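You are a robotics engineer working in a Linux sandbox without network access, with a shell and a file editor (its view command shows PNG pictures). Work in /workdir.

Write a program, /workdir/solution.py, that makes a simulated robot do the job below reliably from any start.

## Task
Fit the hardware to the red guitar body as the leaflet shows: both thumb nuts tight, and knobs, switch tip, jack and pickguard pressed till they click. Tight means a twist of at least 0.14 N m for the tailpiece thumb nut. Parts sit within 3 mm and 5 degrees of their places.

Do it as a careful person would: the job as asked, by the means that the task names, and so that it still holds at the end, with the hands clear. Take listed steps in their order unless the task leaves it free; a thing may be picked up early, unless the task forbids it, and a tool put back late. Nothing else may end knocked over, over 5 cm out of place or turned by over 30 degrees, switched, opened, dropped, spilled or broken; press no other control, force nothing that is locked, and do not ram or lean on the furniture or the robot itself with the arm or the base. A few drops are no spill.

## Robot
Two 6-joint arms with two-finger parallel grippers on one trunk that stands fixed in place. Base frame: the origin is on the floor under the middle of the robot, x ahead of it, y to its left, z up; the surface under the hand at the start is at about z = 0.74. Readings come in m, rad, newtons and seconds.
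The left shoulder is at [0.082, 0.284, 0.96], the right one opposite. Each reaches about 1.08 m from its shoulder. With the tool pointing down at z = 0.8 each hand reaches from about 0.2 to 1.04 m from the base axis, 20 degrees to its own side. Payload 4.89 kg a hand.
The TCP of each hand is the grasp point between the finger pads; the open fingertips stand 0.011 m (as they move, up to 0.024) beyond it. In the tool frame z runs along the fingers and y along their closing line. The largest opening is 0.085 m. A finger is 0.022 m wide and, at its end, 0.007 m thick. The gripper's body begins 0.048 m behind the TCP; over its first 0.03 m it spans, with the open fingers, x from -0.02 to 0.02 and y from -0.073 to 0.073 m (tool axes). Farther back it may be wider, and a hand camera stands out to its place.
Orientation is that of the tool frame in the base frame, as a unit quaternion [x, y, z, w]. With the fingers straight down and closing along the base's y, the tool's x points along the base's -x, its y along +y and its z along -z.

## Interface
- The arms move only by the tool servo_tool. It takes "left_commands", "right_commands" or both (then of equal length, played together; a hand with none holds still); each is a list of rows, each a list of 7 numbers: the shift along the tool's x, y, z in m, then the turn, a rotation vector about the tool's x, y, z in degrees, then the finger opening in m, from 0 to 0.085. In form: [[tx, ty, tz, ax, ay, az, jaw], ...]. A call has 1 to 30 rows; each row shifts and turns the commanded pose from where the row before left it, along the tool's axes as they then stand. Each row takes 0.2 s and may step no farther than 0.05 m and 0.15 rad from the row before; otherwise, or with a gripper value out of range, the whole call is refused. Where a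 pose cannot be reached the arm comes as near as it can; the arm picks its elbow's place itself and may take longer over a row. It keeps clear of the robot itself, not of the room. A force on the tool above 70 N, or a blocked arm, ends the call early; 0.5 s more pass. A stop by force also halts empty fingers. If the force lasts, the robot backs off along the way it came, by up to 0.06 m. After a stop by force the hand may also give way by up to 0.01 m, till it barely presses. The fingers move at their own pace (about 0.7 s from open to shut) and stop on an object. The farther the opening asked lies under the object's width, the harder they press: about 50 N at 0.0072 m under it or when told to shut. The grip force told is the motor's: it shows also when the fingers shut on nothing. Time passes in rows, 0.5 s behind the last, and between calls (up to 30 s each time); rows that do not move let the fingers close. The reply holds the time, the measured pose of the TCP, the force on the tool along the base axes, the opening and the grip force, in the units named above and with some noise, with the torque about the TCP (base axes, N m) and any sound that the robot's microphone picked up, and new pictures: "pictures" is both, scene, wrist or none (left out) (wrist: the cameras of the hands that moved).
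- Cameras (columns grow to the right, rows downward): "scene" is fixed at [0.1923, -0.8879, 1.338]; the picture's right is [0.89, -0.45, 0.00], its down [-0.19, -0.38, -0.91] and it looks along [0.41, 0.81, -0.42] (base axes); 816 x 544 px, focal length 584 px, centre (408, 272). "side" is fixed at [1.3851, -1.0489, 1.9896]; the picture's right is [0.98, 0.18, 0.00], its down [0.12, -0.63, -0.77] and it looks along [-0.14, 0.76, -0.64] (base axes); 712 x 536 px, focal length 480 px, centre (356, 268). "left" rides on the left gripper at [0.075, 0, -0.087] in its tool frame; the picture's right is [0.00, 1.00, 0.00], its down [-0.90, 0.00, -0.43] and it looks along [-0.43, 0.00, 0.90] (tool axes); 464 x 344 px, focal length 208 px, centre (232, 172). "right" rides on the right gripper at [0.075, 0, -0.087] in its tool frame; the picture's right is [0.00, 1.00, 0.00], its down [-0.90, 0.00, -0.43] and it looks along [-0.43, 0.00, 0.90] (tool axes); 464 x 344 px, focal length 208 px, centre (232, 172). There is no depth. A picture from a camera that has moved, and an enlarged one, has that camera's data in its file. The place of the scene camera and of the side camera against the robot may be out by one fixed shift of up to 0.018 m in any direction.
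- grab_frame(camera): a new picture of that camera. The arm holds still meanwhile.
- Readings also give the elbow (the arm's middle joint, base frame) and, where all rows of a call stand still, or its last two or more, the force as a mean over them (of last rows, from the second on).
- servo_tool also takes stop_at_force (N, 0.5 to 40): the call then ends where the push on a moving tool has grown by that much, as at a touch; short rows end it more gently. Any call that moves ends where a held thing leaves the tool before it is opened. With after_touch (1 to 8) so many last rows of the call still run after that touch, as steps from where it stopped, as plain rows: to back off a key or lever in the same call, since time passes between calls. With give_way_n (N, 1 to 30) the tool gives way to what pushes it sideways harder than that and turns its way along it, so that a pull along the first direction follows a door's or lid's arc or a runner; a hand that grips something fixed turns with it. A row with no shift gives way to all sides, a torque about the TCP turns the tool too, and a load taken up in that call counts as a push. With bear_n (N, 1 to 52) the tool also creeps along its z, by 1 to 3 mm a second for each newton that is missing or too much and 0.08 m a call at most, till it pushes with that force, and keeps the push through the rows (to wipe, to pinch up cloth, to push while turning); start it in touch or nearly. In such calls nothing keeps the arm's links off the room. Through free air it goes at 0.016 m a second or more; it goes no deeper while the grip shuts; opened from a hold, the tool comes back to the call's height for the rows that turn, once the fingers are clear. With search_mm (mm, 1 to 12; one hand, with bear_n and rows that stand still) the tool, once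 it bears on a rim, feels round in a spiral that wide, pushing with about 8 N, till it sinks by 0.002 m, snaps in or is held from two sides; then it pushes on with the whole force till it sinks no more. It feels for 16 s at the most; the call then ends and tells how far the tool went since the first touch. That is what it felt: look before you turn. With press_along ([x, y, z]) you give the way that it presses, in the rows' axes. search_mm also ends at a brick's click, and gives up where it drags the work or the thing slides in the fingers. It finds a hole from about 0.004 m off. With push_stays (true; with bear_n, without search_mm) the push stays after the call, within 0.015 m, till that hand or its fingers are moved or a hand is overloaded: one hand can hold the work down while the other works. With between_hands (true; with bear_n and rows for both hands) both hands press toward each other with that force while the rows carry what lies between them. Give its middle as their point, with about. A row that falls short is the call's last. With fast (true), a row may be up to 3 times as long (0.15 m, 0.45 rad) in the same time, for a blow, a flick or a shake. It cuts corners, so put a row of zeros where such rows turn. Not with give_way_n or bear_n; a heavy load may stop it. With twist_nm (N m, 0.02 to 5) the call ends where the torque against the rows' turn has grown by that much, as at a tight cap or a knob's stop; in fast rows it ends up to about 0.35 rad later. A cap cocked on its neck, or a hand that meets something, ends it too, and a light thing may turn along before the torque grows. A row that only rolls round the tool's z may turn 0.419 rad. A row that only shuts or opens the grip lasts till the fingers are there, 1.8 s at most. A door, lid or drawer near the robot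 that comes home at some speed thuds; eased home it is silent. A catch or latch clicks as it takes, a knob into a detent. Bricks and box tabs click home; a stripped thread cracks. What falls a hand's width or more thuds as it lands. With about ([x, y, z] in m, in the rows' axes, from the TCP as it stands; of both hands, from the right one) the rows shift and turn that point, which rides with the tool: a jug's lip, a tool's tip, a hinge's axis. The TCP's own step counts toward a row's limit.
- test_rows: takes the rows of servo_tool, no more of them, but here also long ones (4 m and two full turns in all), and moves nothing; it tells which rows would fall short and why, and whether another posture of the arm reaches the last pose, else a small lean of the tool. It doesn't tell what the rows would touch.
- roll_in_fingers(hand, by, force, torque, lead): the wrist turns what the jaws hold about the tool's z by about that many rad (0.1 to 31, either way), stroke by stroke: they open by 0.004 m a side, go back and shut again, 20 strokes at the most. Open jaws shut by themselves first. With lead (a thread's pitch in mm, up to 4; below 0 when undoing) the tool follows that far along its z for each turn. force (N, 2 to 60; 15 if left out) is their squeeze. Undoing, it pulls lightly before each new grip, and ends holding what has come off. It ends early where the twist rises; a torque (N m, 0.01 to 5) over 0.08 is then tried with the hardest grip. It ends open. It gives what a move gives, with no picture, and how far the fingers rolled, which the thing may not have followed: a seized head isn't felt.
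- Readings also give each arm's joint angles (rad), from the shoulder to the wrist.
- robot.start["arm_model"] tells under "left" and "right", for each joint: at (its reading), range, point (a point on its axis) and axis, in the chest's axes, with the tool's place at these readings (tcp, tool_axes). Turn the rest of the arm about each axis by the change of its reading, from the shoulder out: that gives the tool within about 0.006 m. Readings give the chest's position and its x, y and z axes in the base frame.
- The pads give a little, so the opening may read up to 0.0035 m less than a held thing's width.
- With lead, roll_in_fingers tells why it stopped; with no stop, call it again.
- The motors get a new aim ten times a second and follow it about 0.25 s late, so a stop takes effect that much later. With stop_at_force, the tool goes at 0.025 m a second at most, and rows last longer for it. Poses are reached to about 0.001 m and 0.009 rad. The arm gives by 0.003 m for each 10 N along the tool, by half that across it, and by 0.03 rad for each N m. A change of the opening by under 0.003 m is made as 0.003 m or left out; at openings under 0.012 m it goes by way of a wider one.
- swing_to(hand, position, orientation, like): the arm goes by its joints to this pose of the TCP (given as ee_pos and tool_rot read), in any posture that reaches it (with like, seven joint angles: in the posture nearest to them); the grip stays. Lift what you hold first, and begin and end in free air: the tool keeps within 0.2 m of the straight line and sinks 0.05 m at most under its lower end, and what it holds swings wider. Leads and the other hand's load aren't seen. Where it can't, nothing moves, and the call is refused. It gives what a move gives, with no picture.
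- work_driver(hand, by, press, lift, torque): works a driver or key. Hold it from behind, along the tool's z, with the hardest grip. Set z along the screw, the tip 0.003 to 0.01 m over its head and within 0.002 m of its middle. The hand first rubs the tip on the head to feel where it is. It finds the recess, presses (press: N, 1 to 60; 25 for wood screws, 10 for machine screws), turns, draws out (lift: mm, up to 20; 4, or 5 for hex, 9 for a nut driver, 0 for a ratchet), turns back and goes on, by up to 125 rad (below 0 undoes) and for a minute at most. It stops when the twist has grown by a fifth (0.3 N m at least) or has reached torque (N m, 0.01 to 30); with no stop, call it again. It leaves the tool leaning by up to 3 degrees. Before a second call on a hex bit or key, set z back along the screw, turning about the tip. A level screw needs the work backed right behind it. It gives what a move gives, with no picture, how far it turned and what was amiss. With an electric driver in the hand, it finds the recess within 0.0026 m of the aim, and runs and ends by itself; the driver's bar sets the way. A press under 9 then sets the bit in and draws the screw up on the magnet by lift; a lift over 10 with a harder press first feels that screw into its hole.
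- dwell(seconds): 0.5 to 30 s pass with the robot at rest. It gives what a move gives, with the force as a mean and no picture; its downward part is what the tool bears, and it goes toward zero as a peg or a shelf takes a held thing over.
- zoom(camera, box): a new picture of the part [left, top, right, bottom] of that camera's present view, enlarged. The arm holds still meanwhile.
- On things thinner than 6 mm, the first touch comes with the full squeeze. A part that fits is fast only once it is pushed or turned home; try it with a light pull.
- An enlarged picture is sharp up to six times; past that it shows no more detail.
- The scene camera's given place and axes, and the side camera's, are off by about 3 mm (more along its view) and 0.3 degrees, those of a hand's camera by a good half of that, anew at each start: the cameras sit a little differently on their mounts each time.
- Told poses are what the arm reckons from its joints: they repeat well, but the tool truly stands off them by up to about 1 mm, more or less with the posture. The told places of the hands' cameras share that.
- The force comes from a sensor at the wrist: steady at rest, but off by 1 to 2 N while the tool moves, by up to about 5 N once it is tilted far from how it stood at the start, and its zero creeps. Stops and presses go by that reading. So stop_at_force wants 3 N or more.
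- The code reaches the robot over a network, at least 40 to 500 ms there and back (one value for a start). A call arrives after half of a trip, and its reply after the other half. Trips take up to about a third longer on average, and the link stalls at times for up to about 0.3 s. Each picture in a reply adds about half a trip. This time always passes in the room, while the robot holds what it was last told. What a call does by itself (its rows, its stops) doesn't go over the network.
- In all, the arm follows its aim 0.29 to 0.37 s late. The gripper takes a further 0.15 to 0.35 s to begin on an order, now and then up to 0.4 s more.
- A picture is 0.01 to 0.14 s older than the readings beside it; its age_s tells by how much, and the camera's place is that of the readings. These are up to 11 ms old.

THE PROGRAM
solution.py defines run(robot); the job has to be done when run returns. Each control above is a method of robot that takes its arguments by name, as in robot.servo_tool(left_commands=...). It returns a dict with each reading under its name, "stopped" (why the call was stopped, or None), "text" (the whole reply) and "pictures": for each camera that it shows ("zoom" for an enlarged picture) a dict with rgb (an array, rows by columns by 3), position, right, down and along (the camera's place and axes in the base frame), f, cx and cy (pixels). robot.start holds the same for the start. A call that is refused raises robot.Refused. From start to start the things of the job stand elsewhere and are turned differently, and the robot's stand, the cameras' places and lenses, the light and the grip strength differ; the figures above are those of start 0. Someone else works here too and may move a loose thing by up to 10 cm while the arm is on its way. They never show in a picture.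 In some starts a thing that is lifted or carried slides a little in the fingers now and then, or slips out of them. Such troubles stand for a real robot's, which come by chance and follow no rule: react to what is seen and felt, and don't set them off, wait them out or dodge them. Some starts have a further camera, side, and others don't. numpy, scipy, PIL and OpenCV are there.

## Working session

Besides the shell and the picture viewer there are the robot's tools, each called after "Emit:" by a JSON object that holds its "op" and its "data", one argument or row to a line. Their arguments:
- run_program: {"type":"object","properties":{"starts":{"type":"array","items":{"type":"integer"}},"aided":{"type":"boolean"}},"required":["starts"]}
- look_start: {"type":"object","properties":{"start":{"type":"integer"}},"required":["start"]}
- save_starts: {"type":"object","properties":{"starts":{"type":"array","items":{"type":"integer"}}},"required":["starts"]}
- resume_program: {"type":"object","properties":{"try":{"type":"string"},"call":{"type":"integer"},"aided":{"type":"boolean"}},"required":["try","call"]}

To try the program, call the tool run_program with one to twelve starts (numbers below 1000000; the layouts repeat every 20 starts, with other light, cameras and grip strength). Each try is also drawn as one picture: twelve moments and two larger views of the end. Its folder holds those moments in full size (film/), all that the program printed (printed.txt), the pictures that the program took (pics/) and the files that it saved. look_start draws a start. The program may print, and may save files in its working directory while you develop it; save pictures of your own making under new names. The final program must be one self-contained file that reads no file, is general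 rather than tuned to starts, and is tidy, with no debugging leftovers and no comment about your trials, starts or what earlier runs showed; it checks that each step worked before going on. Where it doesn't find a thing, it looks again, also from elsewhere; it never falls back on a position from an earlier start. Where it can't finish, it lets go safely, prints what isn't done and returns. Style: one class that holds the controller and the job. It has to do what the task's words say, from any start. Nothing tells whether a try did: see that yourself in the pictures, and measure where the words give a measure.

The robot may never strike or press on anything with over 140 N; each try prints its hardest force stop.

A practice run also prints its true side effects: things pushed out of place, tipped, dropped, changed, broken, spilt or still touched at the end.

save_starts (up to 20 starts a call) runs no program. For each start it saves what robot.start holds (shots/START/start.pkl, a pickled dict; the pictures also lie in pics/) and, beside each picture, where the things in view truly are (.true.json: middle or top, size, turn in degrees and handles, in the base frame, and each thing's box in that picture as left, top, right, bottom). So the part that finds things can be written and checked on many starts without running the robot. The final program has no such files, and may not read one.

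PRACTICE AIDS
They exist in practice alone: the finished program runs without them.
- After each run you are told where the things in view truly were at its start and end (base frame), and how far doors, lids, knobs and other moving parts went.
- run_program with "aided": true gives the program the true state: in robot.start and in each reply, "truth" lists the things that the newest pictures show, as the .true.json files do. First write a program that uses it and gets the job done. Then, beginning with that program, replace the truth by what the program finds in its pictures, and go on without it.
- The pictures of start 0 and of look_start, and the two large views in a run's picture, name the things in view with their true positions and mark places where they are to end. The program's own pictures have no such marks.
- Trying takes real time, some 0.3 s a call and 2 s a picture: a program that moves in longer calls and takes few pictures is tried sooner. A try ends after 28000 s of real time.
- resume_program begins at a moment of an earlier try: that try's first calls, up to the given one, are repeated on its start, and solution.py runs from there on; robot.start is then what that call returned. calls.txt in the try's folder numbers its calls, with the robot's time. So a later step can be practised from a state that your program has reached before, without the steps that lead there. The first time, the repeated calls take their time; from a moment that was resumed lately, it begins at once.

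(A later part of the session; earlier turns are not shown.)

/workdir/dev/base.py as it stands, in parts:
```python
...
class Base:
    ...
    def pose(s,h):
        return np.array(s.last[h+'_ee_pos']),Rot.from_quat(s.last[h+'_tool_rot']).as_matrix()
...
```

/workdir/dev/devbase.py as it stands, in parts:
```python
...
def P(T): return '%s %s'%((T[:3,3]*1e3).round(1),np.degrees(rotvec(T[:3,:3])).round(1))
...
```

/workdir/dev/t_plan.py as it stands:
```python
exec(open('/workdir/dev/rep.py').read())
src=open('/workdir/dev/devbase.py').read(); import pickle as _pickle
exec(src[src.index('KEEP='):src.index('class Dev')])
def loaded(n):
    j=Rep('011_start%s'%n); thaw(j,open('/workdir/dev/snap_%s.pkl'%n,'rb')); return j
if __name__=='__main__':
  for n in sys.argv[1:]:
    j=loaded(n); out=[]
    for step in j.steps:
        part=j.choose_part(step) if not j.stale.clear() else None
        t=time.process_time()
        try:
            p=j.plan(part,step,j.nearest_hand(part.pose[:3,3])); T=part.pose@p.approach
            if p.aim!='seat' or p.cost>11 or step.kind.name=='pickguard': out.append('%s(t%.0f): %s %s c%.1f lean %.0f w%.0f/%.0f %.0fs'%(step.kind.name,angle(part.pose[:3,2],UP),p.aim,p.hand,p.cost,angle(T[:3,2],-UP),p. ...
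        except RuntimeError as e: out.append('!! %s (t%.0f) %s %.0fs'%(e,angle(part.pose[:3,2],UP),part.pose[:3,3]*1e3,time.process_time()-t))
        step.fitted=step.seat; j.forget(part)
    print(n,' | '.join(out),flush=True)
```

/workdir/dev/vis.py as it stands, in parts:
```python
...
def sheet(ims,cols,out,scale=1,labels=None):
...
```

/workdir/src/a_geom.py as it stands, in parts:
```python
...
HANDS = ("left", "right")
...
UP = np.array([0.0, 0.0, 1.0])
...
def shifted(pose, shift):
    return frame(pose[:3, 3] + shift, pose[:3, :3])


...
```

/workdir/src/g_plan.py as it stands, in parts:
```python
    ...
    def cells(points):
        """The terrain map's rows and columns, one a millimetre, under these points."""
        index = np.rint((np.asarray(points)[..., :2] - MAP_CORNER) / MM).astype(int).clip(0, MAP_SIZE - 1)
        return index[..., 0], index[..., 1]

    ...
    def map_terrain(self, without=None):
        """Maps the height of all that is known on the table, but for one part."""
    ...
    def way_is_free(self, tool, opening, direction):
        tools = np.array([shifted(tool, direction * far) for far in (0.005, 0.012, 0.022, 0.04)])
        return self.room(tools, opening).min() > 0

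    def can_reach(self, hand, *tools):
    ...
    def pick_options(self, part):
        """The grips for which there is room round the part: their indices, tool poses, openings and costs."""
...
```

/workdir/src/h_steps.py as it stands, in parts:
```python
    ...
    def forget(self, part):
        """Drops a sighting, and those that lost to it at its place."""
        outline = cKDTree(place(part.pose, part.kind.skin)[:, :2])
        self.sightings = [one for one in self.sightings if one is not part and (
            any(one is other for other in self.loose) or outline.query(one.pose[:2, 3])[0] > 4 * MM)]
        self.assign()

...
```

```bash
cd /workdir; cat > /tmp/t2.py <<'E'
__name__='x'
exec(open('/workdir/dev/t_plan.py').read())
ims=[]
for n,name,near in ((103,'cream pickup',(1.01,.28)),(106,'pickguard',(.566,-.142)),(105,'thumb nut',(.641,.278)),(108,'bridge',(.6,.2))):
    j=loaded(n); part=min([p for p in j.loose if p.kind.name==name],key=lambda p:np.linalg.norm(p.pose[:2,3]-near))
    for step in j.steps:
        if step.kind.name==name: break
        q=[p for p in j.loose if p.kind is step.kind][0]; step.fitted=step.seat; j.forget(q)
    j.map_terrain(); r,c=j.cells(part.pose[:3,3]); im=(np.clip((j.terrain.near[r-150:r+150,c-150:c+150]-0.738)/0.07,0,1)*255).astype(np.uint8)[::-1,::-1]; ims.append(im)
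    j.map_terrain(without=part); idx,tools,sp,costs=j.pick_options(part)
    lean=np.degrees(np.arccos(-tools[:,2,2])); 
    for h in HANDS:
        ok=[k for k in range(len(idx)) if j.can_reach(h,tools[k],shifted(tools[k],-0.04*tools[k,:3,2]),shifted(tools[k],0.05*UP))]
        fr=[k for k in ok if j.way_is_free(tools[k],sp[k],-tools[k,:3,2])]
        print(n,name,P(part.pose),h,len(idx),len(ok),len(fr),sorted(set(lean[fr].round())),sorted(set((part.kind.grips.width[idx][fr]*1e3).round())), 'all leans',sorted(set(lean.round()))[:12])
sheet(ims,4,'/workdir/view/a.png',1.4)
E
OMP_NUM_THREADS=1 python3 /tmp/t2.py | sed -e 's/np.float64//g' | cut -c1-400
```

```text
103 cream pickup [1013.3  284.2  752.9] [ 0.1 -0.3 31.2] left 328 0 0 [] [] all leans [(0.0), (15.0), (30.0), (45.0), (60.0)]
103 cream pickup [1013.3  284.2  752.9] [ 0.1 -0.3 31.2] right 328 0 0 [] [] all leans [(0.0), (15.0), (30.0), (45.0), (60.0)]
106 pickguard [ 565.9 -142.1  758.2] [-24.1  20.6 -81.7] left 98 92 92 [(37.0), (43.0), (44.0), (45.0), (50.0), (53.0), (57.0), (61.0)] [(2.0)] all leans [(37.0), (43.0), (44.0), (45.0), (50.0), (53.0), (57.0), (61.0)]
106 pickguard [ 565.9 -142.1  758.2] [-24.1  20.6 -81.7] right 98 98 98 [(37.0), (43.0), (44.0), (45.0), (50.0), (53.0), (57.0), (61.0)] [(2.0)] all leans [(37.0), (43.0), (44.0), (45.0), (50.0), (53.0), (57.0), (61.0)]
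105 thumb nut [641.  278.2 748.8] [  2.8 -84.6   1.4] left 540 267 263 [(5.0), (10.0), (15.0), (17.0), (18.0), (20.0), (25.0), (26.0), (28.0), (29.0), (35.0), (38.0), (39.0), (40.0), (41.0), (42.0), (50.0), (52.0)] [(21.0)] all leans [(5.0), (10.0), (15.0), (17.0), (18.0), (20.0), (25.0), (26.0), (28.0), (29.0), (35.0), (38.0)]
105 thumb nut [641.  278.2 748.8] [  2.8 -84.6   1.4] right 540 315 315 [(10.0), (17.0), (18.0), (25.0), (28.0), (29.0), (40.0), (41.0), (42.0), (55.0), (56.0)] [(21.0)] all leans [(5.0), (10.0), (15.0), (17.0), (18.0), (20.0), (25.0), (26.0), (28.0), (29.0), (35.0), (38.0)]
108 bridge [819.1 406.5 746.9] [-85.7  -1.9   3.1] left 54 10 10 [(16.0)] [(13.0)] all leans [(16.0), (31.0), (46.0)]
108 bridge [819.1 406.5 746.9] [-85.7  -1.9   3.1] right 54 0 0 [] [] all leans [(16.0), (31.0), (46.0)]
```

View /workdir/view/a.png

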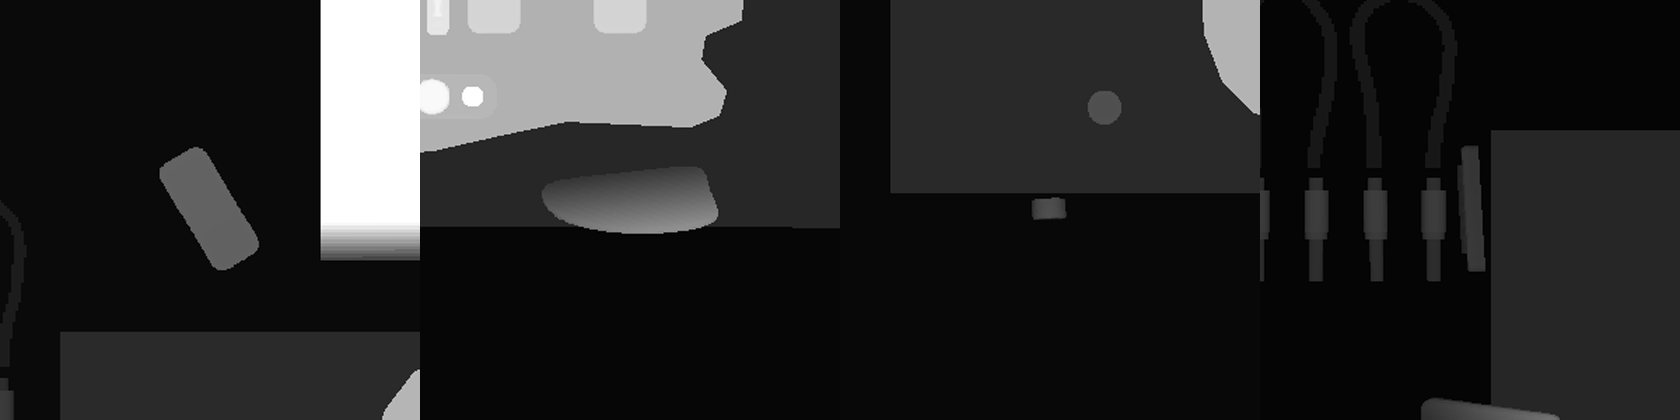

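```bash
cd /workdir && ls && wc -l src/*.py dev/*.py && cat mk.sh && cat src/a_geom.py
```

```text
__pycache__
dev
mk.sh
pics
runs
shots
solution.py
src
start0
view
   178 src/a_geom.py
   151 src/b_draw.py
   254 src/c_parts.py
   221 src/d_robot.py
    90 src/e_fit.py
   316 src/f_find.py
   297 src/g_plan.py
   478 src/h_steps.py
    91 src/i_job.py
    52 dev/base.py
    18 dev/bundle.py
    37 dev/collect.py
    40 dev/collect2.py
    40 dev/data.py
    97 dev/devbase.py
     6 dev/ed.py
    28 dev/fitbody.py
    65 dev/fitfing.py
    68 dev/fitparts.py
    27 dev/guard0.py
    45 dev/guard1.py
     4 dev/lib.py
   110 dev/m0.py
    13 dev/offl.py
   124 dev/old_a_geom.py
   114 dev/old_b_draw.py
    90 dev/old_d_fit.py
    34 dev/p1.py
    50 dev/pfit.py
    57 dev/rep.py
    11 dev/see.py
    18 dev/stat.py
    17 dev/t_plan.py
    15 dev/t_survey.py
    13 dev/truth.py
    39 dev/vis.py
    43 dev/x1.py
     2 dev/x2.py
    10 dev/x3.py
  3363 total
#!/bin/bash
# usage: mk.sh [dev tail]
cd /workdir
if [ -n "$1" ]; then cat src/[a-y]_*.py dev/devbase.py dev/$1.py > solution.py; else cat src/*.py > solution.py; fi
python3 -m py_compile solution.py && wc -l solution.py
"""Fits the hardware to the guitar body in the order of the leaflet.

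Every part and the body have an edge model that is fitted to zoomed pictures
of the hand cameras. A part that lies badly is first set down upright. Each
part is measured again in the fingers, lowered onto its place under force
control, and checked by eye before the next one is taken.

Lengths are metres, except in the drawings of the parts, which are millimetres.
Poses are 4 x 4 matrices.
"""
import itertools
from types import SimpleNamespace

import cv2
import numpy as np
from scipy import ndimage
from scipy.spatial import ConvexHull, cKDTree
from scipy.spatial.transform import Rotation

MM = 0.001
HANDS = ("left", "right")
SIDE = {"left": 1, "right": -1}
OTHER = {"left": "right", "right": "left"}
UP = np.array([0.0, 0.0, 1.0])
OPEN = 0.085
TABLE_HEIGHT = 0.74
UPRIGHT_REACH = 0.88
MAP_CORNER, MAP_SIZE = np.array([0.3, -0.8]), np.array([1000, 1600])
DETOUR = 6
THIN = 6 * MM
NUT_TORQUE = 0.2
TAKER_LOOKS = ((0, 0.035, -0.09), (0, -0.035, -0.09), (0, 0, -0.04))
WINDOW, PROBES, LEVELS = 32, 50, 5
CLEAR = 0.26


# ---------------------------------------------------------------- geometry

def frame(position=(0, 0, 0), rotation=None):
    pose = np.eye(4)
    pose[:3, 3] = position
    if rotation is not None:
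        pose[:3, :3] = rotation
    return pose


def spin(vector):
    return cv2.Rodrigues(np.array(vector, float))[0]


def rotvec(rotation):
    return Rotation.from_matrix(rotation).as_rotvec()


def turn(axis, degrees):
    return spin(np.radians(degrees) * np.eye(3)["xyz".index(axis)])


def place(pose, points):
    return np.asarray(points) @ pose[:3, :3].T + pose[:3, 3]


def inverse(pose):
    return frame(-pose[:3, :3].T @ pose[:3, 3], pose[:3, :3].T)


def shifted(pose, shift):
    return frame(pose[:3, 3] + shift, pose[:3, :3])


def unit(vectors):
    vectors = np.asarray(vectors, float)
    return vectors / np.maximum(np.linalg.norm(vectors, axis=-1, keepdims=True), 1e-12)


def angle(a, b):
    return np.degrees(np.arccos(np.clip(unit(a) @ unit(b), -1, 1)))


def aligning(a, b):
    """The smallest rotation that takes direction a to direction b."""
    axis = np.cross(a, b)
    if np.linalg.norm(axis) < 1e-9:
        axis = np.cross(a, [0.6, 0.7, 0.4])
    return spin(unit(axis) * np.radians(angle(a, b)))


def pointing_down(yaw=0.0, tilt=0.0):
    """Tool axes with the fingers down, leant away from the camera's side by tilt."""
    return turn("z", yaw) @ turn("y", 180 - tilt)


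def sphere_points(count):
    k = np.arange(count) + 0.5
    z, around = 1 - 2 * k / count, k * np.pi * (3 - np.sqrt(5))
    return np.c_[np.sqrt(1 - z * z) * np.cos(around), np.sqrt(1 - z * z) * np.sin(around), z]


SIGHTS = sphere_points(200)


def direction_layer(directions):
    """Sorts level directions into eight classes, opposite ones alike."""
    return np.rint(np.arctan2(directions[..., 1], directions[..., 0]) * 8 / np.pi).astype(int) % 8


def project(view, points):
    local = place(inverse(view.pose), points)
    return view.f * local[..., :2] / np.maximum(local[..., 2:], 1e-3) + view.centre


def on_level(view, pixels, height):
    """Where the rays through these pixels meet the level plane at that height."""
    local = (np.asarray(pixels, float) - view.centre) / view.f
    rays = local @ view.pose[:3, :2].T + view.pose[:3, 2]
    return view.pose[:3, 3] + rays * (height - view.pose[2, 3]) / np.minimum(rays[..., 2:], -1e-3)


def sample(image, pixels):
    pixels = (pixels - 0.5).astype(np.float32)
    return cv2.remap(image, pixels[..., 0], pixels[..., 1], cv2.INTER_LINEAR,
                     borderMode=cv2.BORDER_REPLICATE).astype(np.float32)


def coloured(rgb, low, high):
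    """Which pixels lie within bounds on hue, saturation and value."""
    hsv = cv2.cvtColor(rgb.astype(np.float32) / 255.01, cv2.COLOR_RGB2HSV)
    return ((hsv >= low) & (hsv <= high)).all(axis=2)


def cord_coloured(rgb):
    """Strong colours other than the browns of the table and the amber of the knobs."""
    return coloured(rgb, (0, 0.55, 0.2), (8, 1, 1)) | coloured(rgb, (44, 0.55, 0.2), (360, 1, 1))


def level_grid(low, high, spacing, height):
    return np.dstack(np.meshgrid(np.arange(low[0], high[0], spacing), np.arange(low[1], high[1], spacing), height))


def lattice(low, high, spacing):
    axes = [np.linspace(a, b, int(np.ceil((b - a) / spacing)) + 1) for a, b in zip(low, high)]
    return np.stack(np.meshgrid(*axes), axis=-1).reshape(-1, len(axes))


def box_skin(low, high, spacing):
    grid = lattice(low, high, spacing)
    return grid[(np.isclose(grid, low) | np.isclose(grid, high)).any(axis=1)]


def in_boxes(points, boxes, margin=0.0):
    points = points[..., None, :]
    return ((points > boxes[:, 0] - margin) & (points < boxes[:, 1] + margin)).all(axis=-1).any(axis=-1)


def convex(corners):
    centre = (corners.min(axis=0) + corners.max(axis=0)) / 2
    return SimpleNamespace(corners=corners, centre=centre, radius=np.linalg.norm(corners - centre, axis=1).max(),
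                           planes=np.unique(ConvexHull(corners).equations.round(7), axis=0))


def moved(pose, shape):
    normals = shape.planes[:, :3] @ pose[:3, :3].T
    return SimpleNamespace(centre=place(pose, shape.centre), radius=shape.radius,
                           planes=np.c_[normals, shape.planes[:, 3] - normals @ pose[:3, 3]])


def hidden(points, eye, shape, margin=0.0):
    """Which points a convex shape, grown by margin, hides from the eye."""
    rays, offset = unit(points - eye), shape.centre - eye
    result = offset @ offset - (rays @ offset) ** 2 < (shape.radius + 2 * abs(margin)) ** 2
    normals, levels = shape.planes[:, :3], shape.planes[:, 3] - margin
    start = points[result] @ normals.T + levels
    rate = normals @ eye + levels - start
    cut = -start / np.where(np.abs(rate) < 1e-12, 1e-12, rate)
    enter = np.where(rate < 0, cut, 0.0).max(axis=1)
    leave = np.where(rate > -1e-12, cut, 1.0).min(axis=1)
    result[result] = np.maximum(enter, 0) < np.minimum(leave, 1)
    return result
```

```bash
cd /workdir && cat src/c_parts.py
```

```text
# ---------------------------------------------------------------- the guitar and its hardware
# The body's axes: x toward the neck, y away from the control cavity, z = 0 on its face.

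BOARD_LEVEL, TABLE_LEVEL = -38 * MM, -47 * MM
BOARD_OUTLINE = oblong(800, 320, at=(11, -20))
FIXTURES = [(oblong(30, 29, at=(291, -45)), 13), *[(oblong(9, 25, at=(x, -119)), 17) for x in (310, 342)]]
BODY_OUTLINE = np.array([
    (-169, 0), (-165, -68), (-152, -102), (-130, -124), (-96, -130), (-48, -126), (0, -116), (48, -106),
    (136, -110), (156, -102), (161, -86), (143, -64), (146, -45), (172, -34), (174, -4), (172, 30),
    (186, 58), (189, 78), (160, 95), (132, 102), (88, 97), (48, 87), (24, 89), (-12, 102), (-52, 120),
    (-84, 125), (-112, 122), (-136, 110), (-156, 84), (-167, 52)], float)
GUARD_OUTLINE = np.array([
    (-59.5, 17.4), (-58.9, 10.8), (-55.1, 3.6), (-50.2, -2.1), (-43.8, -6.8), (-35.2, -11.2), (-25.9, -14.7),
    (-15.3, -18.0), (-5.2, -20.3), (8.1, -22.5), (25.5, -24.0), (39.1, -23.8), (47.1, -22.9), (55.2, -21.0),
    (60.3, -17.7), (61.5, -13.8), (60.2, -7.2), (56.0, 4.4), (55.9, 14.8), (54.5, 19.2), (49.4, 22.3),
    (40.7, 23.8), (29.0, 24.4), (-2.5, 24.1), (-31.4, 24.6), (-45.1, 24.2), (-56.1, 22.0)])
STRINGS = (np.arange(6) - 2.5) * 10.22
SHAFTS, LEVER = (-45, -12, 21), 50


def body_drawing():
    pieces = [pocket(oblong(34.7, 84.6, 6.15, (x, 0))) for x in (-3.9, 86.2)]
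    pieces += [pocket(oblong(114.5, 21.5, at=(-69.1, -89))), pocket(oblong(44, 51.9, at=(136.4, 0)), 3),
               mark(circle(16, (-142, -20)), 0), mark(circle(4.7, (44.2, -71.1)), 0),
               mark(circle(4.7, (104.3, -71.1)), 0)]
    for sign in (1, -1):
        post, stud = (-44, 37.05 * sign), (-88, 41.1 * sign)
        pieces += [mark(circle(16.4, post), 5.1), rod(3.7, 5.1, 14.7, post, sharp=()),
                   mark(circle(14.3, stud), 3.2), rod(5.9, 3.2, 21.3, stud, sharp=())]
    return pieces


def board_drawing():
    level = BOARD_LEVEL / MM
    return [mark(BOARD_OUTLINE, level)] + [block(outline, level, level + height) for outline, height in FIXTURES]


def stand_drawing(height):
    """The leaflet on its stand, about the middle of its lower edge, up to a height on the page."""
    page = block(oblong(420, height, at=(0, height / 2)), -0.5, 0, sharp=(1,))
    if height < 297:
        page.edges = [tuple(column[1:] for column in page.edges[1])]
    return [placed(page, turn("x", 63), (0, 0, 3))]


def part_drawings():
    """Each kind of part upright about its middle, with its length along x."""
    case = oblong(84.4, 34.45, 6.65)
    pickup = [solid((-12.25, oblong(82, 32, 5.5)), (-10.5, case), (10, case), (12.25, oblong(83.2, 33.25, 6.05)),
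                    sharp=(1, 3))] + [mark(circle(5.25, (x, 0)), 13.15) for x in STRINGS]
    bar = oblong(87, 13, 4)
    bridge = [solid((-6.5, bar), (1.4, bar), (2.4, oblong(85, 11, 3)), sharp=(0,))]
    bridge += [solid((2.4, oblong(9.05, 5.8, at=(x, 0))), (6.2, oblong(9.05, 0.3, at=(x, 0))), sharp=(0,))
               for x in STRINGS]
    bar, face = oblong(99.4, 17.5, 7.9), oblong(96.2, 14.3, 6.3)
    tailpiece = [solid((-5.6, face), (-4.1, bar), (4.2, bar), (5.7, face), sharp=(1,))]
    guard = [block(GUARD_OUTLINE, 5.5, 8, sharp=(1,))]
    for sign in (1, -1):
        bridge += [mark(circle(4.15, (37.07 * sign, 0)), z, facing) for z, facing in ((2.4, 1), (-6.5, -1))]
        tailpiece += [mark(circle(6.35, (41 * sign, 0)), z, facing) for z, facing in ((5.7, 1), (-5.6, -1))]
        tailpiece += [placed(mark(circle(2.4, (x, -0.6 * sign), 8), 8.75), turn("x", 90 * sign)) for x in STRINGS]
        peg = (30 * sign, 0)
        guard += [mark(circle(5.85, peg), 8.4), rod(9, -1, 5.5, peg, sharp=(0,)), rod(4.8, -8.5, -1, peg, sharp=())]
    nut = [lathed((-5.5, 19.7), (-4.75, 21.2), (4.75, 21.2), (5.5, 19.7)),
           mark(circle(6.55), 5.5), mark(circle(6.55), -5.5, -1)]
    jack = [rod(15.8, -13.2, 4.4, sharp=(0,)), lathed((4.4, 30), (6.2, 32.15), (7.5, 19), sharp=(1,)),
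            rod(17.1, 7.5, 13.45, sides=6), mark(circle(6.15), 13.45)]
    plate = [block(oblong(113, 21), -15.2, -1.2, sharp=(0,)), block(oblong(132.1, 29.3, 12.3), -1.2, 0, sharp=(1,)),
             rod(9.75, 0, 6.3, (LEVER, 0), sharp=(1,)), rod(3.2, 6.3, 13.1, (LEVER, 0), sharp=(1,))]
    plate += [rod(5.7, 2.4, 11.7, (x, 0), sharp=(1,)) for x in SHAFTS]
    knob = [lathed((-8, 20.6), (-7.1, 22.15), (-1.6, 22.4), (6.45, 20.2), (8, 17.15), sharp=(1, 4)),
            mark(circle(6.2), -8, -1)]
    tip = [lathed((-7.85, 10.45), (-5.65, 11.8), (4.9, 11.8), (7.85, 6.15)), mark(circle(3.55), -7.85, -1)]
    plug = [rod(14.3, -14, 13), rod(12.5, -19, -14), rod(6.3, -49, -19, sharp=()), rod(7, 13, 22, sharp=())]
    return {"black pickup": pickup, "cream pickup": pickup, "bridge": bridge, "tailpiece": tailpiece,
            "thumb nut": nut, "jack": jack, "control plate": plate, "knob": knob, "switch tip": tip,
            "pickguard": guard, "patch plug": plug}


def pinch(rotation, middle, width, span, length=0.0, step=0.0, cost=0.0):
    """Where the pads may close on a part: along the y of these axes, about middle.

    They meet it between the heights in span, over length along x; the second
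    pad's place lies higher than the first's by step.
    """
    patch = lattice((-length / 2, 0, span[0]), (length / 2, 0, span[1]), 2.0)
    return SimpleNamespace(pose=frame(np.array(middle) * MM, rotation), width=width * MM, cost=cost,
                           patches=[(patch + sign * step / 2 * UP) * MM for sign in (1, -1)],
                           offsets=(0,) if length else (0, 3, -3, 6, -6))


def bar_pinches(width, span, places, thickness=None):
    """Across a bar's sides and, for one that lies on its side, across its top and bottom."""
    pinches = [pinch(np.eye(3), (x, 0, 0), width, span, 24, cost=abs(x) / 25) for x in places]
    if thickness:
        low, high = thickness
        pinches += [pinch(turn("x", 90), (x, 0, (low + high) / 2), high - low, (2 - width / 2, width / 2 - 2), 24,
                          cost=2 + abs(x) / 25) for x in places]
    return pinches


def round_pinches(width, span, cost=0.0):
    return [pinch(turn("z", around), (0, 0, 0), width, span, cost=cost) for around in range(0, 180, 15)]


def guard_pinches():
    """Across the pickguard's long edges, a little askew if need be, and across both its pegs."""
    pinches = [pinch(turn("z", 90), (0, 0, 0), 69, (-1, 5), cost=2)]
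    for x, skew in itertools.product((-28, -20, -10, 0, 12, 25), range(-15, 16, 5)):
        curved = np.interp(min(x + 11, 30), *GUARD_OUTLINE[1:12].T)
        width, lean = 24.3 - curved, np.radians(skew)
        pinches.append(pinch(turn("x", skew), (x, (24.3 + curved) / 2, 6.75),
                             width * np.cos(lean) + 2.5 * abs(np.sin(lean)), (-1, 1), 16,
                             width * np.sin(lean), abs(x - 10) / 25 + abs(skew) / 4))
    return pinches


def grip_row(pose, width, cost, approach=None, span=None):
    """The tool's pose and opening once the fingers are shut, and before, if they turn the part in shutting."""
    return pose, width, cost, pose if approach is None else approach, span or width


def guard_face_grips():
    """The pickguard mostly leans on one edge. These grips take the raised edge by its faces and swing it up."""
    for x, sign, slant, swing, side in itertools.product((-25, -10, 5, 20, 35), (1, -1), (0, 25, -25),
                                                         (0, 8, 16, 24), (0, 180)):
        edge = 24.3 if sign > 0 else np.interp(x, *GUARD_OUTLINE[1:15].T)
        axes = turn("z", slant) @ turn("x", 90 * sign) @ turn("z", side)
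        pose = frame(np.array([x, edge - 14 * sign, 6.75]) * MM - fingertip_reach(0) * axes[:, 2], axes)
        hinge = frame((0, -24 * sign * MM, 6.75 * MM))
        span = 6 * MM + 2 * (abs(edge) + 24) * MM * np.sin(np.radians(swing))
        yield grip_row(pose, 2.5 * MM, 3 + abs(x) / 40 + abs(slant) / 25 + swing / 12,
                       hinge @ frame(rotation=turn("x", swing * sign)) @ inverse(hinge) @ pose, span)


def pinch_grips(pinches, skin):
    """All tool poses, in the part's axes, in which the pads get a fair bite on it."""
    for spot in pinches:
        tip, boxes = fingertip_reach(spot.width), hand_boxes(spot.width + 1.6 * MM)[:7]
        for lean, side in itertools.product(range(0, 360, 15), (0, 180)):
            axes = turn("y", lean) @ turn("z", side)
            patches = [patch @ axes for patch in spot.patches]
            nearest = max(patch[:, 2].min() for patch in patches)
            shifts = np.array([(x * MM, 0, nearest + depth * MM - tip) for x in spot.offsets
                               for depth in (2, 2.7, 3.5, 4.5, 5.5, 7, 9, 12)])
            inside = [patch - shifts[:, None] for patch in patches]
            bites = np.min([np.minimum(np.minimum(tip - p[..., 2], 0.012 - np.abs(p[..., 0])),
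                                       p[..., 2] - tip + 0.036).max(axis=1) for p in inside], axis=0)
            points = place(inverse(spot.pose), skin) @ axes
            points = points[(np.abs(points[:, 1]) > spot.width / 2 + 0.8 * MM) | (points[:, 2] < nearest - 0.03)]
            struck = in_boxes(points[::3] - shifts[:, None], boxes).any(axis=1)
            for shift, bite in zip(shifts[~struck], bites[~struck]):
                if bite > 1.5 * MM:
                    yield grip_row(spot.pose @ frame(axes @ shift, axes), spot.width,
                                   spot.cost + 12 * MM / min(bite, 9 * MM) + abs(shift[0]) / 0.02)


def grip_table(kind):
    rows = [*pinch_grips(kind.pinches, kind.skin), *(guard_face_grips() if kind.name == "pickguard" else ())]
    return SimpleNamespace(**dict(zip(("pose", "width", "cost", "approach", "span"), map(np.array, zip(*rows)))))


def bar_attitudes(rolls, pitches, step, period):
    return np.array([turn("z", yaw) @ turn("y", pitch) @ turn("x", roll)
                     for roll, pitch, yaw in itertools.product(rolls, pitches, np.arange(0, period, step))])


def round_attitudes(count, spins=(0,)):
    return np.array([aligning(UP, axis) @ turn("z", around)
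                     for axis in [UP, -UP, *sphere_points(count)] for around in spins])


def unlike(kind, one, other):
    """Whether two attitudes of a part differ clearly, its symmetries aside."""
    if kind.round:
        return all(angle(one @ same[:, 2], other[:, 2]) > 20 for same in kind.turns)
    return all(np.trace((one @ same).T @ other) < 1 + 2 * np.cos(np.radians(20)) for same in kind.turns)


def shape_of(name, drawing, spacing=1.0, **traits):
    """All that is needed to look for a thing in pictures."""
    model = edge_model(drawing, spacing)
    corners = np.vstack([shape.corners for shape in model.solids.values()])
    radius = np.linalg.norm(corners, axis=1).max()
    shown = visible_edges(model, np.array([0.2, 0.2, 1]) * (0.25 + 3 * radius))
    traits = {"turns": [np.eye(3)], "round": False, "corners": corners, **traits}
    return SimpleNamespace(name=name, drawing=drawing, model=model, radius=radius, outlines={},
                           edge_length=model.length[shown].sum(), **traits)


def catalogue():
    """The kinds of loose thing.

    colour bounds hue, saturation and value; turns are a part's symmetries; rolls
    are the ways a long part mostly lies; entry is the way from the first touch
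    to the seat; steady is the lean (degrees) from which it falls back upright.
    """
    half = [np.eye(3), turn("z", 180)]
    white, places = ((0, 0, 0.62), (360, 0.25, 1)), (0, 10, -10, 20, -20)
    pickup = dict(pinches=bar_pinches(34.3, (-10, 11.5), (0, 12, -12, 22, -22), (-12.25, 13)), turns=half,
                  rolls=(0, 90, 180), entry=14.5)
    hexagon = [pinch(turn("z", around), (0, 0, 0), 14.8, (8, 13.4), 6) for around in (0, 60, 120)]
    kinds = {
        "black pickup": dict(colour=((0, 0, 0), (360, 1, 0.54)), **pickup),
        "cream pickup": dict(colour=((15, 0.06, 0.55), (90, 0.5, 1)), **pickup),
        "bridge": dict(pinches=bar_pinches(13, (-6, 1.5), places, (-6.5, 6.3)), turns=half, rolls=(0, 90, 180),
                       entry=9.6, colour=((0, 0, 0), (360, 0.8, 1))),
        "tailpiece": dict(pinches=bar_pinches(17.6, (-5, 3.7), places, (-5.5, 5.5)), turns=half, rolls=(0, 90),
                          entry=18, upright_bias=0.14),
        "thumb nut": dict(pinches=round_pinches(21, (-4.7, 4.7)), turns=[np.eye(3), turn("x", 180)], round=True,
                          entry=7, screws=True, upright_bias=0, steady=30),
        "jack": dict(pinches=hexagon + round_pinches(32, (4.4, 6.4), 2) + round_pinches(15.7, (-13, 0), 2),
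                     round=True, entry=18, clicks=True),
        "control plate": dict(pinches=bar_pinches(29.2, (-1.5, 0), (0, 15, -15, 30, -30), (-15.3, 13)),
                              rolls=(0, 25, -25, 72, -72, 135, -135), entry=14),
        "knob": dict(pinches=round_pinches(22, (-7, 4)), round=True, entry=11, clicks=True, steady=30,
                     colour=((24, 0.42, 0.45), (56, 1, 1))),
        "switch tip": dict(pinches=round_pinches(11.8, (-5.6, 4.9)), round=True, entry=9, clicks=True, colour=white),
        "pickguard": dict(pinches=guard_pinches(), rolls=(0, 16, -16, 32, -32, 50, -50, 180), entry=7.5, clicks=True,
                          colour=white),
        "patch plug": dict(pinches=[], round=True, colour=((0, 0.45, 0.2), (360, 1, 1)), upright_bias=0)}
    defaults = dict(clicks=False, screws=False, steady=10, upright_bias=0.05, colour=((0, 0, 0), (360, 0.55, 1)))
    for name, drawing in part_drawings().items():
        kind = kinds[name] = shape_of(name, drawing, **{**defaults, **kinds[name]})
        kind.skin = skin_of(kind.model)
        kind.press_points = [(x, 0, kind.corners[:, 2].max()) for x in ((0.03, -0.03) if name == "pickguard" else (0,))]
        kind.grips = grip_table(kind) if kind.pinches else None
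        if name == "patch plug":
            kind.likely = kind.possible = bar_attitudes((90,), (0,), 4, 360)
        elif kind.round:
            kind.likely, kind.possible = round_attitudes(60), round_attitudes(300, (0, 20, 40)[:1 + 2 * (name == "jack")])
        else:
            kind.likely = bar_attitudes(kind.rolls, (0,), 4, 360 // len(kind.turns))
            kind.possible = bar_attitudes(range(0, 360, 15), (0, 11, -11, 22, -22), 3, 360 // len(kind.turns))
        kind.propped = kind.likely
        if not kind.round:
            leaning = bar_attitudes((0, 16, -16), (0, 11, -11, 20, -20), 4, 360 // len(kind.turns))
            kind.propped = np.vstack([kind.likely, leaning])
        kind.upright = kind.possible[kind.possible[:, 2, 2] > kind.possible[:, 2, 2].max() - 1e-4]
    return kinds


def leaflet():
    """The steps in their order: the kind of part and its seat, in the body's axes."""
    across, plate = turn("z", 90), np.array([-69.1, -89, 1.5])
    seats = [("black pickup", (-3.9, 0, -2.6), across), ("cream pickup", (86.2, 0, -2.6), across),
             ("bridge", (-44, 0, 11.8), across), ("tailpiece", (-88, 0, 9), across),
             ("thumb nut", (-88, 41.1, 20), None), ("thumb nut", (-88, -41.1, 20), None),
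             ("jack", (-142, -20, -4.5), None), ("control plate", plate, None)]
    seats += [("knob", plate + (x, 0, 10), None) for x in SHAFTS]
    seats += [("switch tip", plate + (LEVER, 0, 13.5), None), ("pickguard", (74.25, -71.1, 1), None)]
    return [(name, frame(np.array(position) * MM, rotation)) for name, position, rotation in seats]
```

```bash
cd /workdir && cat src/d_robot.py
```

```text
class GuitarJob:
    """Controls both arms and does the job. A step that goes wrong raises RuntimeError and is tried anew."""

    def __init__(self, robot):
        self.robot = robot
        self.state = dict(robot.start)
        self.jaw = dict.fromkeys(HANDS, OPEN)
        self.held = dict.fromkeys(HANDS)
        self.mount = {hand: inverse(self.tool(hand)) @ self.camera_pose(robot.start["pictures"][hand])
                      for hand in HANDS}
        self.lens = {hand: robot.start["pictures"][hand] for hand in HANDS}
        self.correction = {hand: np.eye(4) for hand in HANDS}
        self.kinds = catalogue()
        self.steps = [SimpleNamespace(kind=self.kinds[name], seat=seat, fitted=None, detours=0,
                                      placed=None, hand=None, fast=False) for name, seat in leaflet()]
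        self.sightings, self.loose, self.mistaken, self.failed_grips = [], [], [], []
        self.body = self.bench = self.terrain = None
        self.body_skin = skin_of(edge_model(body_drawing()))
        self.slab = convex(lattice((-0.2, -0.14, -0.04), (0.2, 0.14, -0.001), 1.0))
        self.clutter = {}
        self.calibrated = dict.fromkeys(HANDS, False)
        self.body_doubted, self.lost = False, SimpleNamespace(kind=None, point=np.zeros(3))
        self.scans, self.stale = dict.fromkeys(HANDS, 0), set(HANDS)
        self.clicks = self.vain_searches = 0
        self.reachable, self.seatings = {}, {}

    # ------------------------------------------------------------ the arms

    def call(self, control, **arguments):
        try:
            reply = getattr(self.robot, control)(**arguments)
        except self.robot.Refused as refusal:
            raise RuntimeError(f"{control} was refused: {refusal}") from refusal
        self.state.update(reply)
        self.clicks += any(line.startswith("heard") and ("snap" in line or "click" in line)
                           for line in reply["text"].split("\n"))
        for hand in HANDS:
            if self.held[hand] and "left the tool" in (reply["stopped"] or "") and hand + "_commands" in arguments:
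                self.held[hand].gone = True
        return reply

    def tool(self, hand):
        return frame(self.state[hand + "_ee_pos"], Rotation.from_quat(self.state[hand + "_tool_rot"]).as_matrix())

    def opening(self, hand):
        return float(np.clip(self.state[hand + "_opening"], 0, OPEN))

    def shoulder(self, hand):
        return self.forward(hand, self.robot.start["arm_model"][hand]["at"])[1][0]

    def forward(self, hand, joints):
        """The tool's pose at these joint angles, and a point on each joint's axis with its direction."""
        arm = self.robot.start["arm_model"][hand]
        link = frame(self.state["chest position"], np.transpose(self.state["chest axes"]))
        points, axes = [], []
        for point, axis, change in zip(np.array(arm["point"]), np.array(arm["axis"]), np.subtract(joints, arm["at"])):
            points.append(place(link, point))
            axes.append(link[:3, :3] @ axis)
            rotation = spin(axis * change)
            link = link @ frame(point - rotation @ point, rotation)
        return link @ frame(arm["tcp"], np.transpose(arm["tool_axes"])), np.array(points), np.array(axes)

    def solve(self, hand, goal):
        """Joint angles for a tool pose, well inside their ranges and away from singular postures, or None."""
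        arm = self.robot.start["arm_model"][hand]
        low, high = np.transpose(arm["range"])
        joints = np.array(arm["at"])
        pose, points, axes = self.forward(hand, joints)
        if np.linalg.norm(goal[:3, 3] - 0.24 * goal[:3, 2] - points[0]) > 1.03:
            return None
        x = pose[:3, :3].T @ aligning(goal[:3, 2], pose[:3, 2]) @ goal[:3, 0]
        joints[6] += np.arctan2(x[1], x[0]) * np.sign(axes[6] @ pose[:3, 2])
        for _ in range(20):
            pose, points, axes = self.forward(hand, joints)
            error = np.r_[goal[:3, 3] - pose[:3, 3], 0.3 * rotvec(goal[:3, :3] @ pose[:3, :3].T)]
            if np.linalg.norm(error) < 0.3 * MM:
                joints[6] = (joints[6] + np.pi) % (2 * np.pi) - np.pi
                inside = np.all((high == low) | ((joints > low + 0.15) & (joints < high - 0.15)))
                return joints if inside and joints[3] > 0.25 and 0.45 < joints[5] < np.pi - 0.45 else None
            jacobian = np.c_[np.cross(axes, pose[:3, 3] - points), 0.3 * axes].T
            step = jacobian.T @ np.linalg.solve(jacobian @ jacobian.T + 1e-5 * np.eye(6), error)
            joints = joints + step * min(1, 0.5 / np.abs(step).max())
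            joints[3] = max(joints[3], 0.1)
        return None

    def servo(self, hand, poses, rest=0, **options):
        """Runs the tool through poses, one a row, and then rests; stops early where a call is stopped."""
        path = [self.tool(hand)] + list(poses)
        steps = [inverse(a) @ b for a, b in zip(path, path[1:])] + [np.eye(4)] * rest
        rows = [[*step[:3, 3].tolist(), *np.degrees(rotvec(step[:3, :3])).tolist(), float(self.jaw[hand])]
                for step in steps]
        for first in range(0, len(rows), 30):
            reply = self.call("servo_tool", **{hand + "_commands": rows[first:first + 30]}, **options)
            if reply["stopped"]:
                break
        return reply

    @staticmethod
    def line(start, goal, pace):
        """Poses along the straight way to the goal, at most pace apart."""
        shift, turned = goal[:3, 3] - start[:3, 3], rotvec(goal[:3, :3] @ start[:3, :3].T)
        count = int(max(np.linalg.norm(shift) / pace, np.linalg.norm(turned) / 0.13)) + 1
        return [frame(start[:3, 3] + share * shift, spin(share * turned) @ start[:3, :3])
                for share in np.arange(1, count + 1) / count]

    def go(self, hand, poses, rest=1):
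        """Moves through free air and makes sure that the tool got there."""
        reply = self.servo(hand, poses, rest)
        if reply["stopped"]:
            raise RuntimeError(f"the {hand} hand was stopped: {reply['stopped']}")
        if self.missed(hand, poses[-1]) > 6 * MM:
            self.servo(hand, self.line(self.tool(hand), poses[-1], 0.02), 2)
            if self.missed(hand, poses[-1]) > 6 * MM:
                raise RuntimeError(f"the {hand} hand fell short of its goal")

    def missed(self, hand, goal):
        error = inverse(self.tool(hand)) @ goal
        return np.linalg.norm(error[:3, 3]) + 0.05 * np.linalg.norm(rotvec(error[:3, :3]))

    def glide(self, hand, goal, pace=0.02):
        self.go(hand, self.line(self.tool(hand), goal, pace))

    def settle(self, hand, goal):
        """Brings the tool exactly to a nearby goal."""
        for _ in range(4):
            self.go(hand, self.line(self.tool(hand), goal, 0.01), rest=3)
            if self.missed(hand, goal) < 0.25 * MM:
                break

    def feel(self, hand, goal, force, pace=1 * MM):
        """Creeps toward the goal and tells whether a touch ended the move."""
        reply = self.servo(hand, self.line(self.tool(hand), goal, pace), rest=1, stop_at_force=force)
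        return bool(reply["stopped"])

    def set_jaw(self, hand, opening):
        self.jaw[hand] = float(np.clip(opening, 0, OPEN))
        self.servo(hand, [], rest=3)

    def travel(self, hand, goal, margin=12 * MM):
        """Goes to the goal over everything on the way, no higher than need be."""
        start, joints = self.tool(hand), np.array(self.state[hand + "_joint angles"])
        target = self.solve(hand, goal)
        if target is None:
            raise RuntimeError(f"the {hand} hand cannot reach its goal")
        shift = goal[:3, 3] - start[:3, 3]
        count = int(max(np.linalg.norm(shift) / 0.04, np.abs(target - joints).max() / 0.13)) + 1
        while True:
            path = [frame(start[:3, 3] + share * shift, self.forward(hand, joints + share * (target - joints))[0][:3, :3])
                    for share in np.arange(1, count) / count] + [goal]
            if max(np.linalg.norm(rotvec(a[:3, :3].T @ b[:3, :3])) for a, b in zip([start] + path, path)) < 0.145:
                break
            count += 1 + count // 5
        probes = np.array([pose for a, b in zip([start] + path, path) for pose in self.line(a, b, 0.01)])
        lack = margin - self.room_on_way(hand, probes)
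        if lack.max() > 0:
            level = (probes[:, 2, 3] + lack).max()
            first, *across = [shifted(pose, max(level - pose[2, 3], 0) * UP) for pose in [start] + path]
            path = self.line(start, first, 0.025) + across + self.line(across[-1], goal, 0.025)
        self.go(hand, path, rest=2)

    def park(self, hand):
        """Takes the empty hand up and out to its own side."""
        goal = frame((0.42, 0.56 * SIDE[hand], self.bench[2, 3] + 0.25), pointing_down())
        if self.missed(hand, goal) > 0.02:
            self.travel(hand, goal, 0.04)

    def use(self, hand):
        self.park(OTHER[hand])

    # ------------------------------------------------------------ the hand cameras

    @staticmethod
    def camera_pose(picture):
        axes = np.c_[picture["right"], picture["down"], picture["along"]]
        return frame(picture["position"], Rotation.from_matrix(axes).as_matrix())

    def camera(self, hand, tool):
        """The hand's camera at a tool pose, without a picture."""
        lens = self.lens[hand]
        return SimpleNamespace(pose=tool @ self.mount[hand] @ self.correction[hand], f=lens["f"],
                               centre=np.array([lens["cx"], lens["cy"]]), size=np.array(lens["rgb"].shape[1::-1]))

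    def hand_shapes(self, hand, tool):
        return [moved(tool, convex(lattice(low, high, 1.0))) for low, high in hand_boxes(self.opening(hand))[:7]]

    def zoom(self, hand, box):
        picture = self.call("zoom", camera=hand, box=[int(round(side)) for side in box])["pictures"]["zoom"]
        told = self.camera_pose(picture)
        tool = told @ inverse(self.mount[hand])
        return SimpleNamespace(rgb=picture["rgb"], pose=told @ self.correction[hand], f=picture["f"],
                               centre=np.array([picture["cx"], picture["cy"]]), tool=tool, hand=hand,
                               blockers=self.hand_shapes(hand, tool), blurred={}, edges=None)

    def zoom_on(self, hand, points, border=6 * MM):
        """An enlarged picture that takes in these points, with a border round them."""
        camera = self.camera(hand, self.tool(hand))
        pixels = project(camera, points).clip(0, camera.size)
        low, high = pixels.min(axis=0), pixels.max(axis=0)
        extent = high - low + 2 * border * camera.f / np.linalg.norm(np.mean(points, axis=0) - camera.pose[:3, 3])
        half = camera.size / 2 * np.clip((extent / camera.size).max(), 1 / 6, 1)
        middle = ((low + high) / 2).clip(half, camera.size - half)
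        return self.zoom(hand, np.r_[middle - half, middle + half])

    def calibrate(self, hand):
        """Finds how the camera sits on its mount from where it sees the open finger pads."""
        back = inverse(self.mount[hand] @ self.correction[hand])
        pads = edge_model([placed(pad, back[:3, :3], back[:3, 3] / MM) for pad in pad_drawing()])
        camera = self.camera(hand, self.tool(hand))
        views = [self.zoom_on(hand, place(camera.pose, shape.corners), 4 * MM) for shape in pads.solids.values()]
        for view in views:
            view.pose, view.blockers = np.eye(4), []
        prior = (np.eye(4), np.eye(3), (3, 3, 3, 0.12, 0.12, 0.12))
        fits = [self.fit(pads, frame(shift * MM), views, (4, 2.5, 1.6, 1, 0.6, 0.4, 0.25), prior)
                for shift in lattice((-6, -6, -6), (6, 6, 6), 3.0)]
        scores = [self.agreement(pads, pose, views)[0] for pose in fits]
        if max(scores) > 0.62:
            self.correction[hand] = self.correction[hand] @ inverse(fits[int(np.argmax(scores))])
        return max(scores) > 0.62
```

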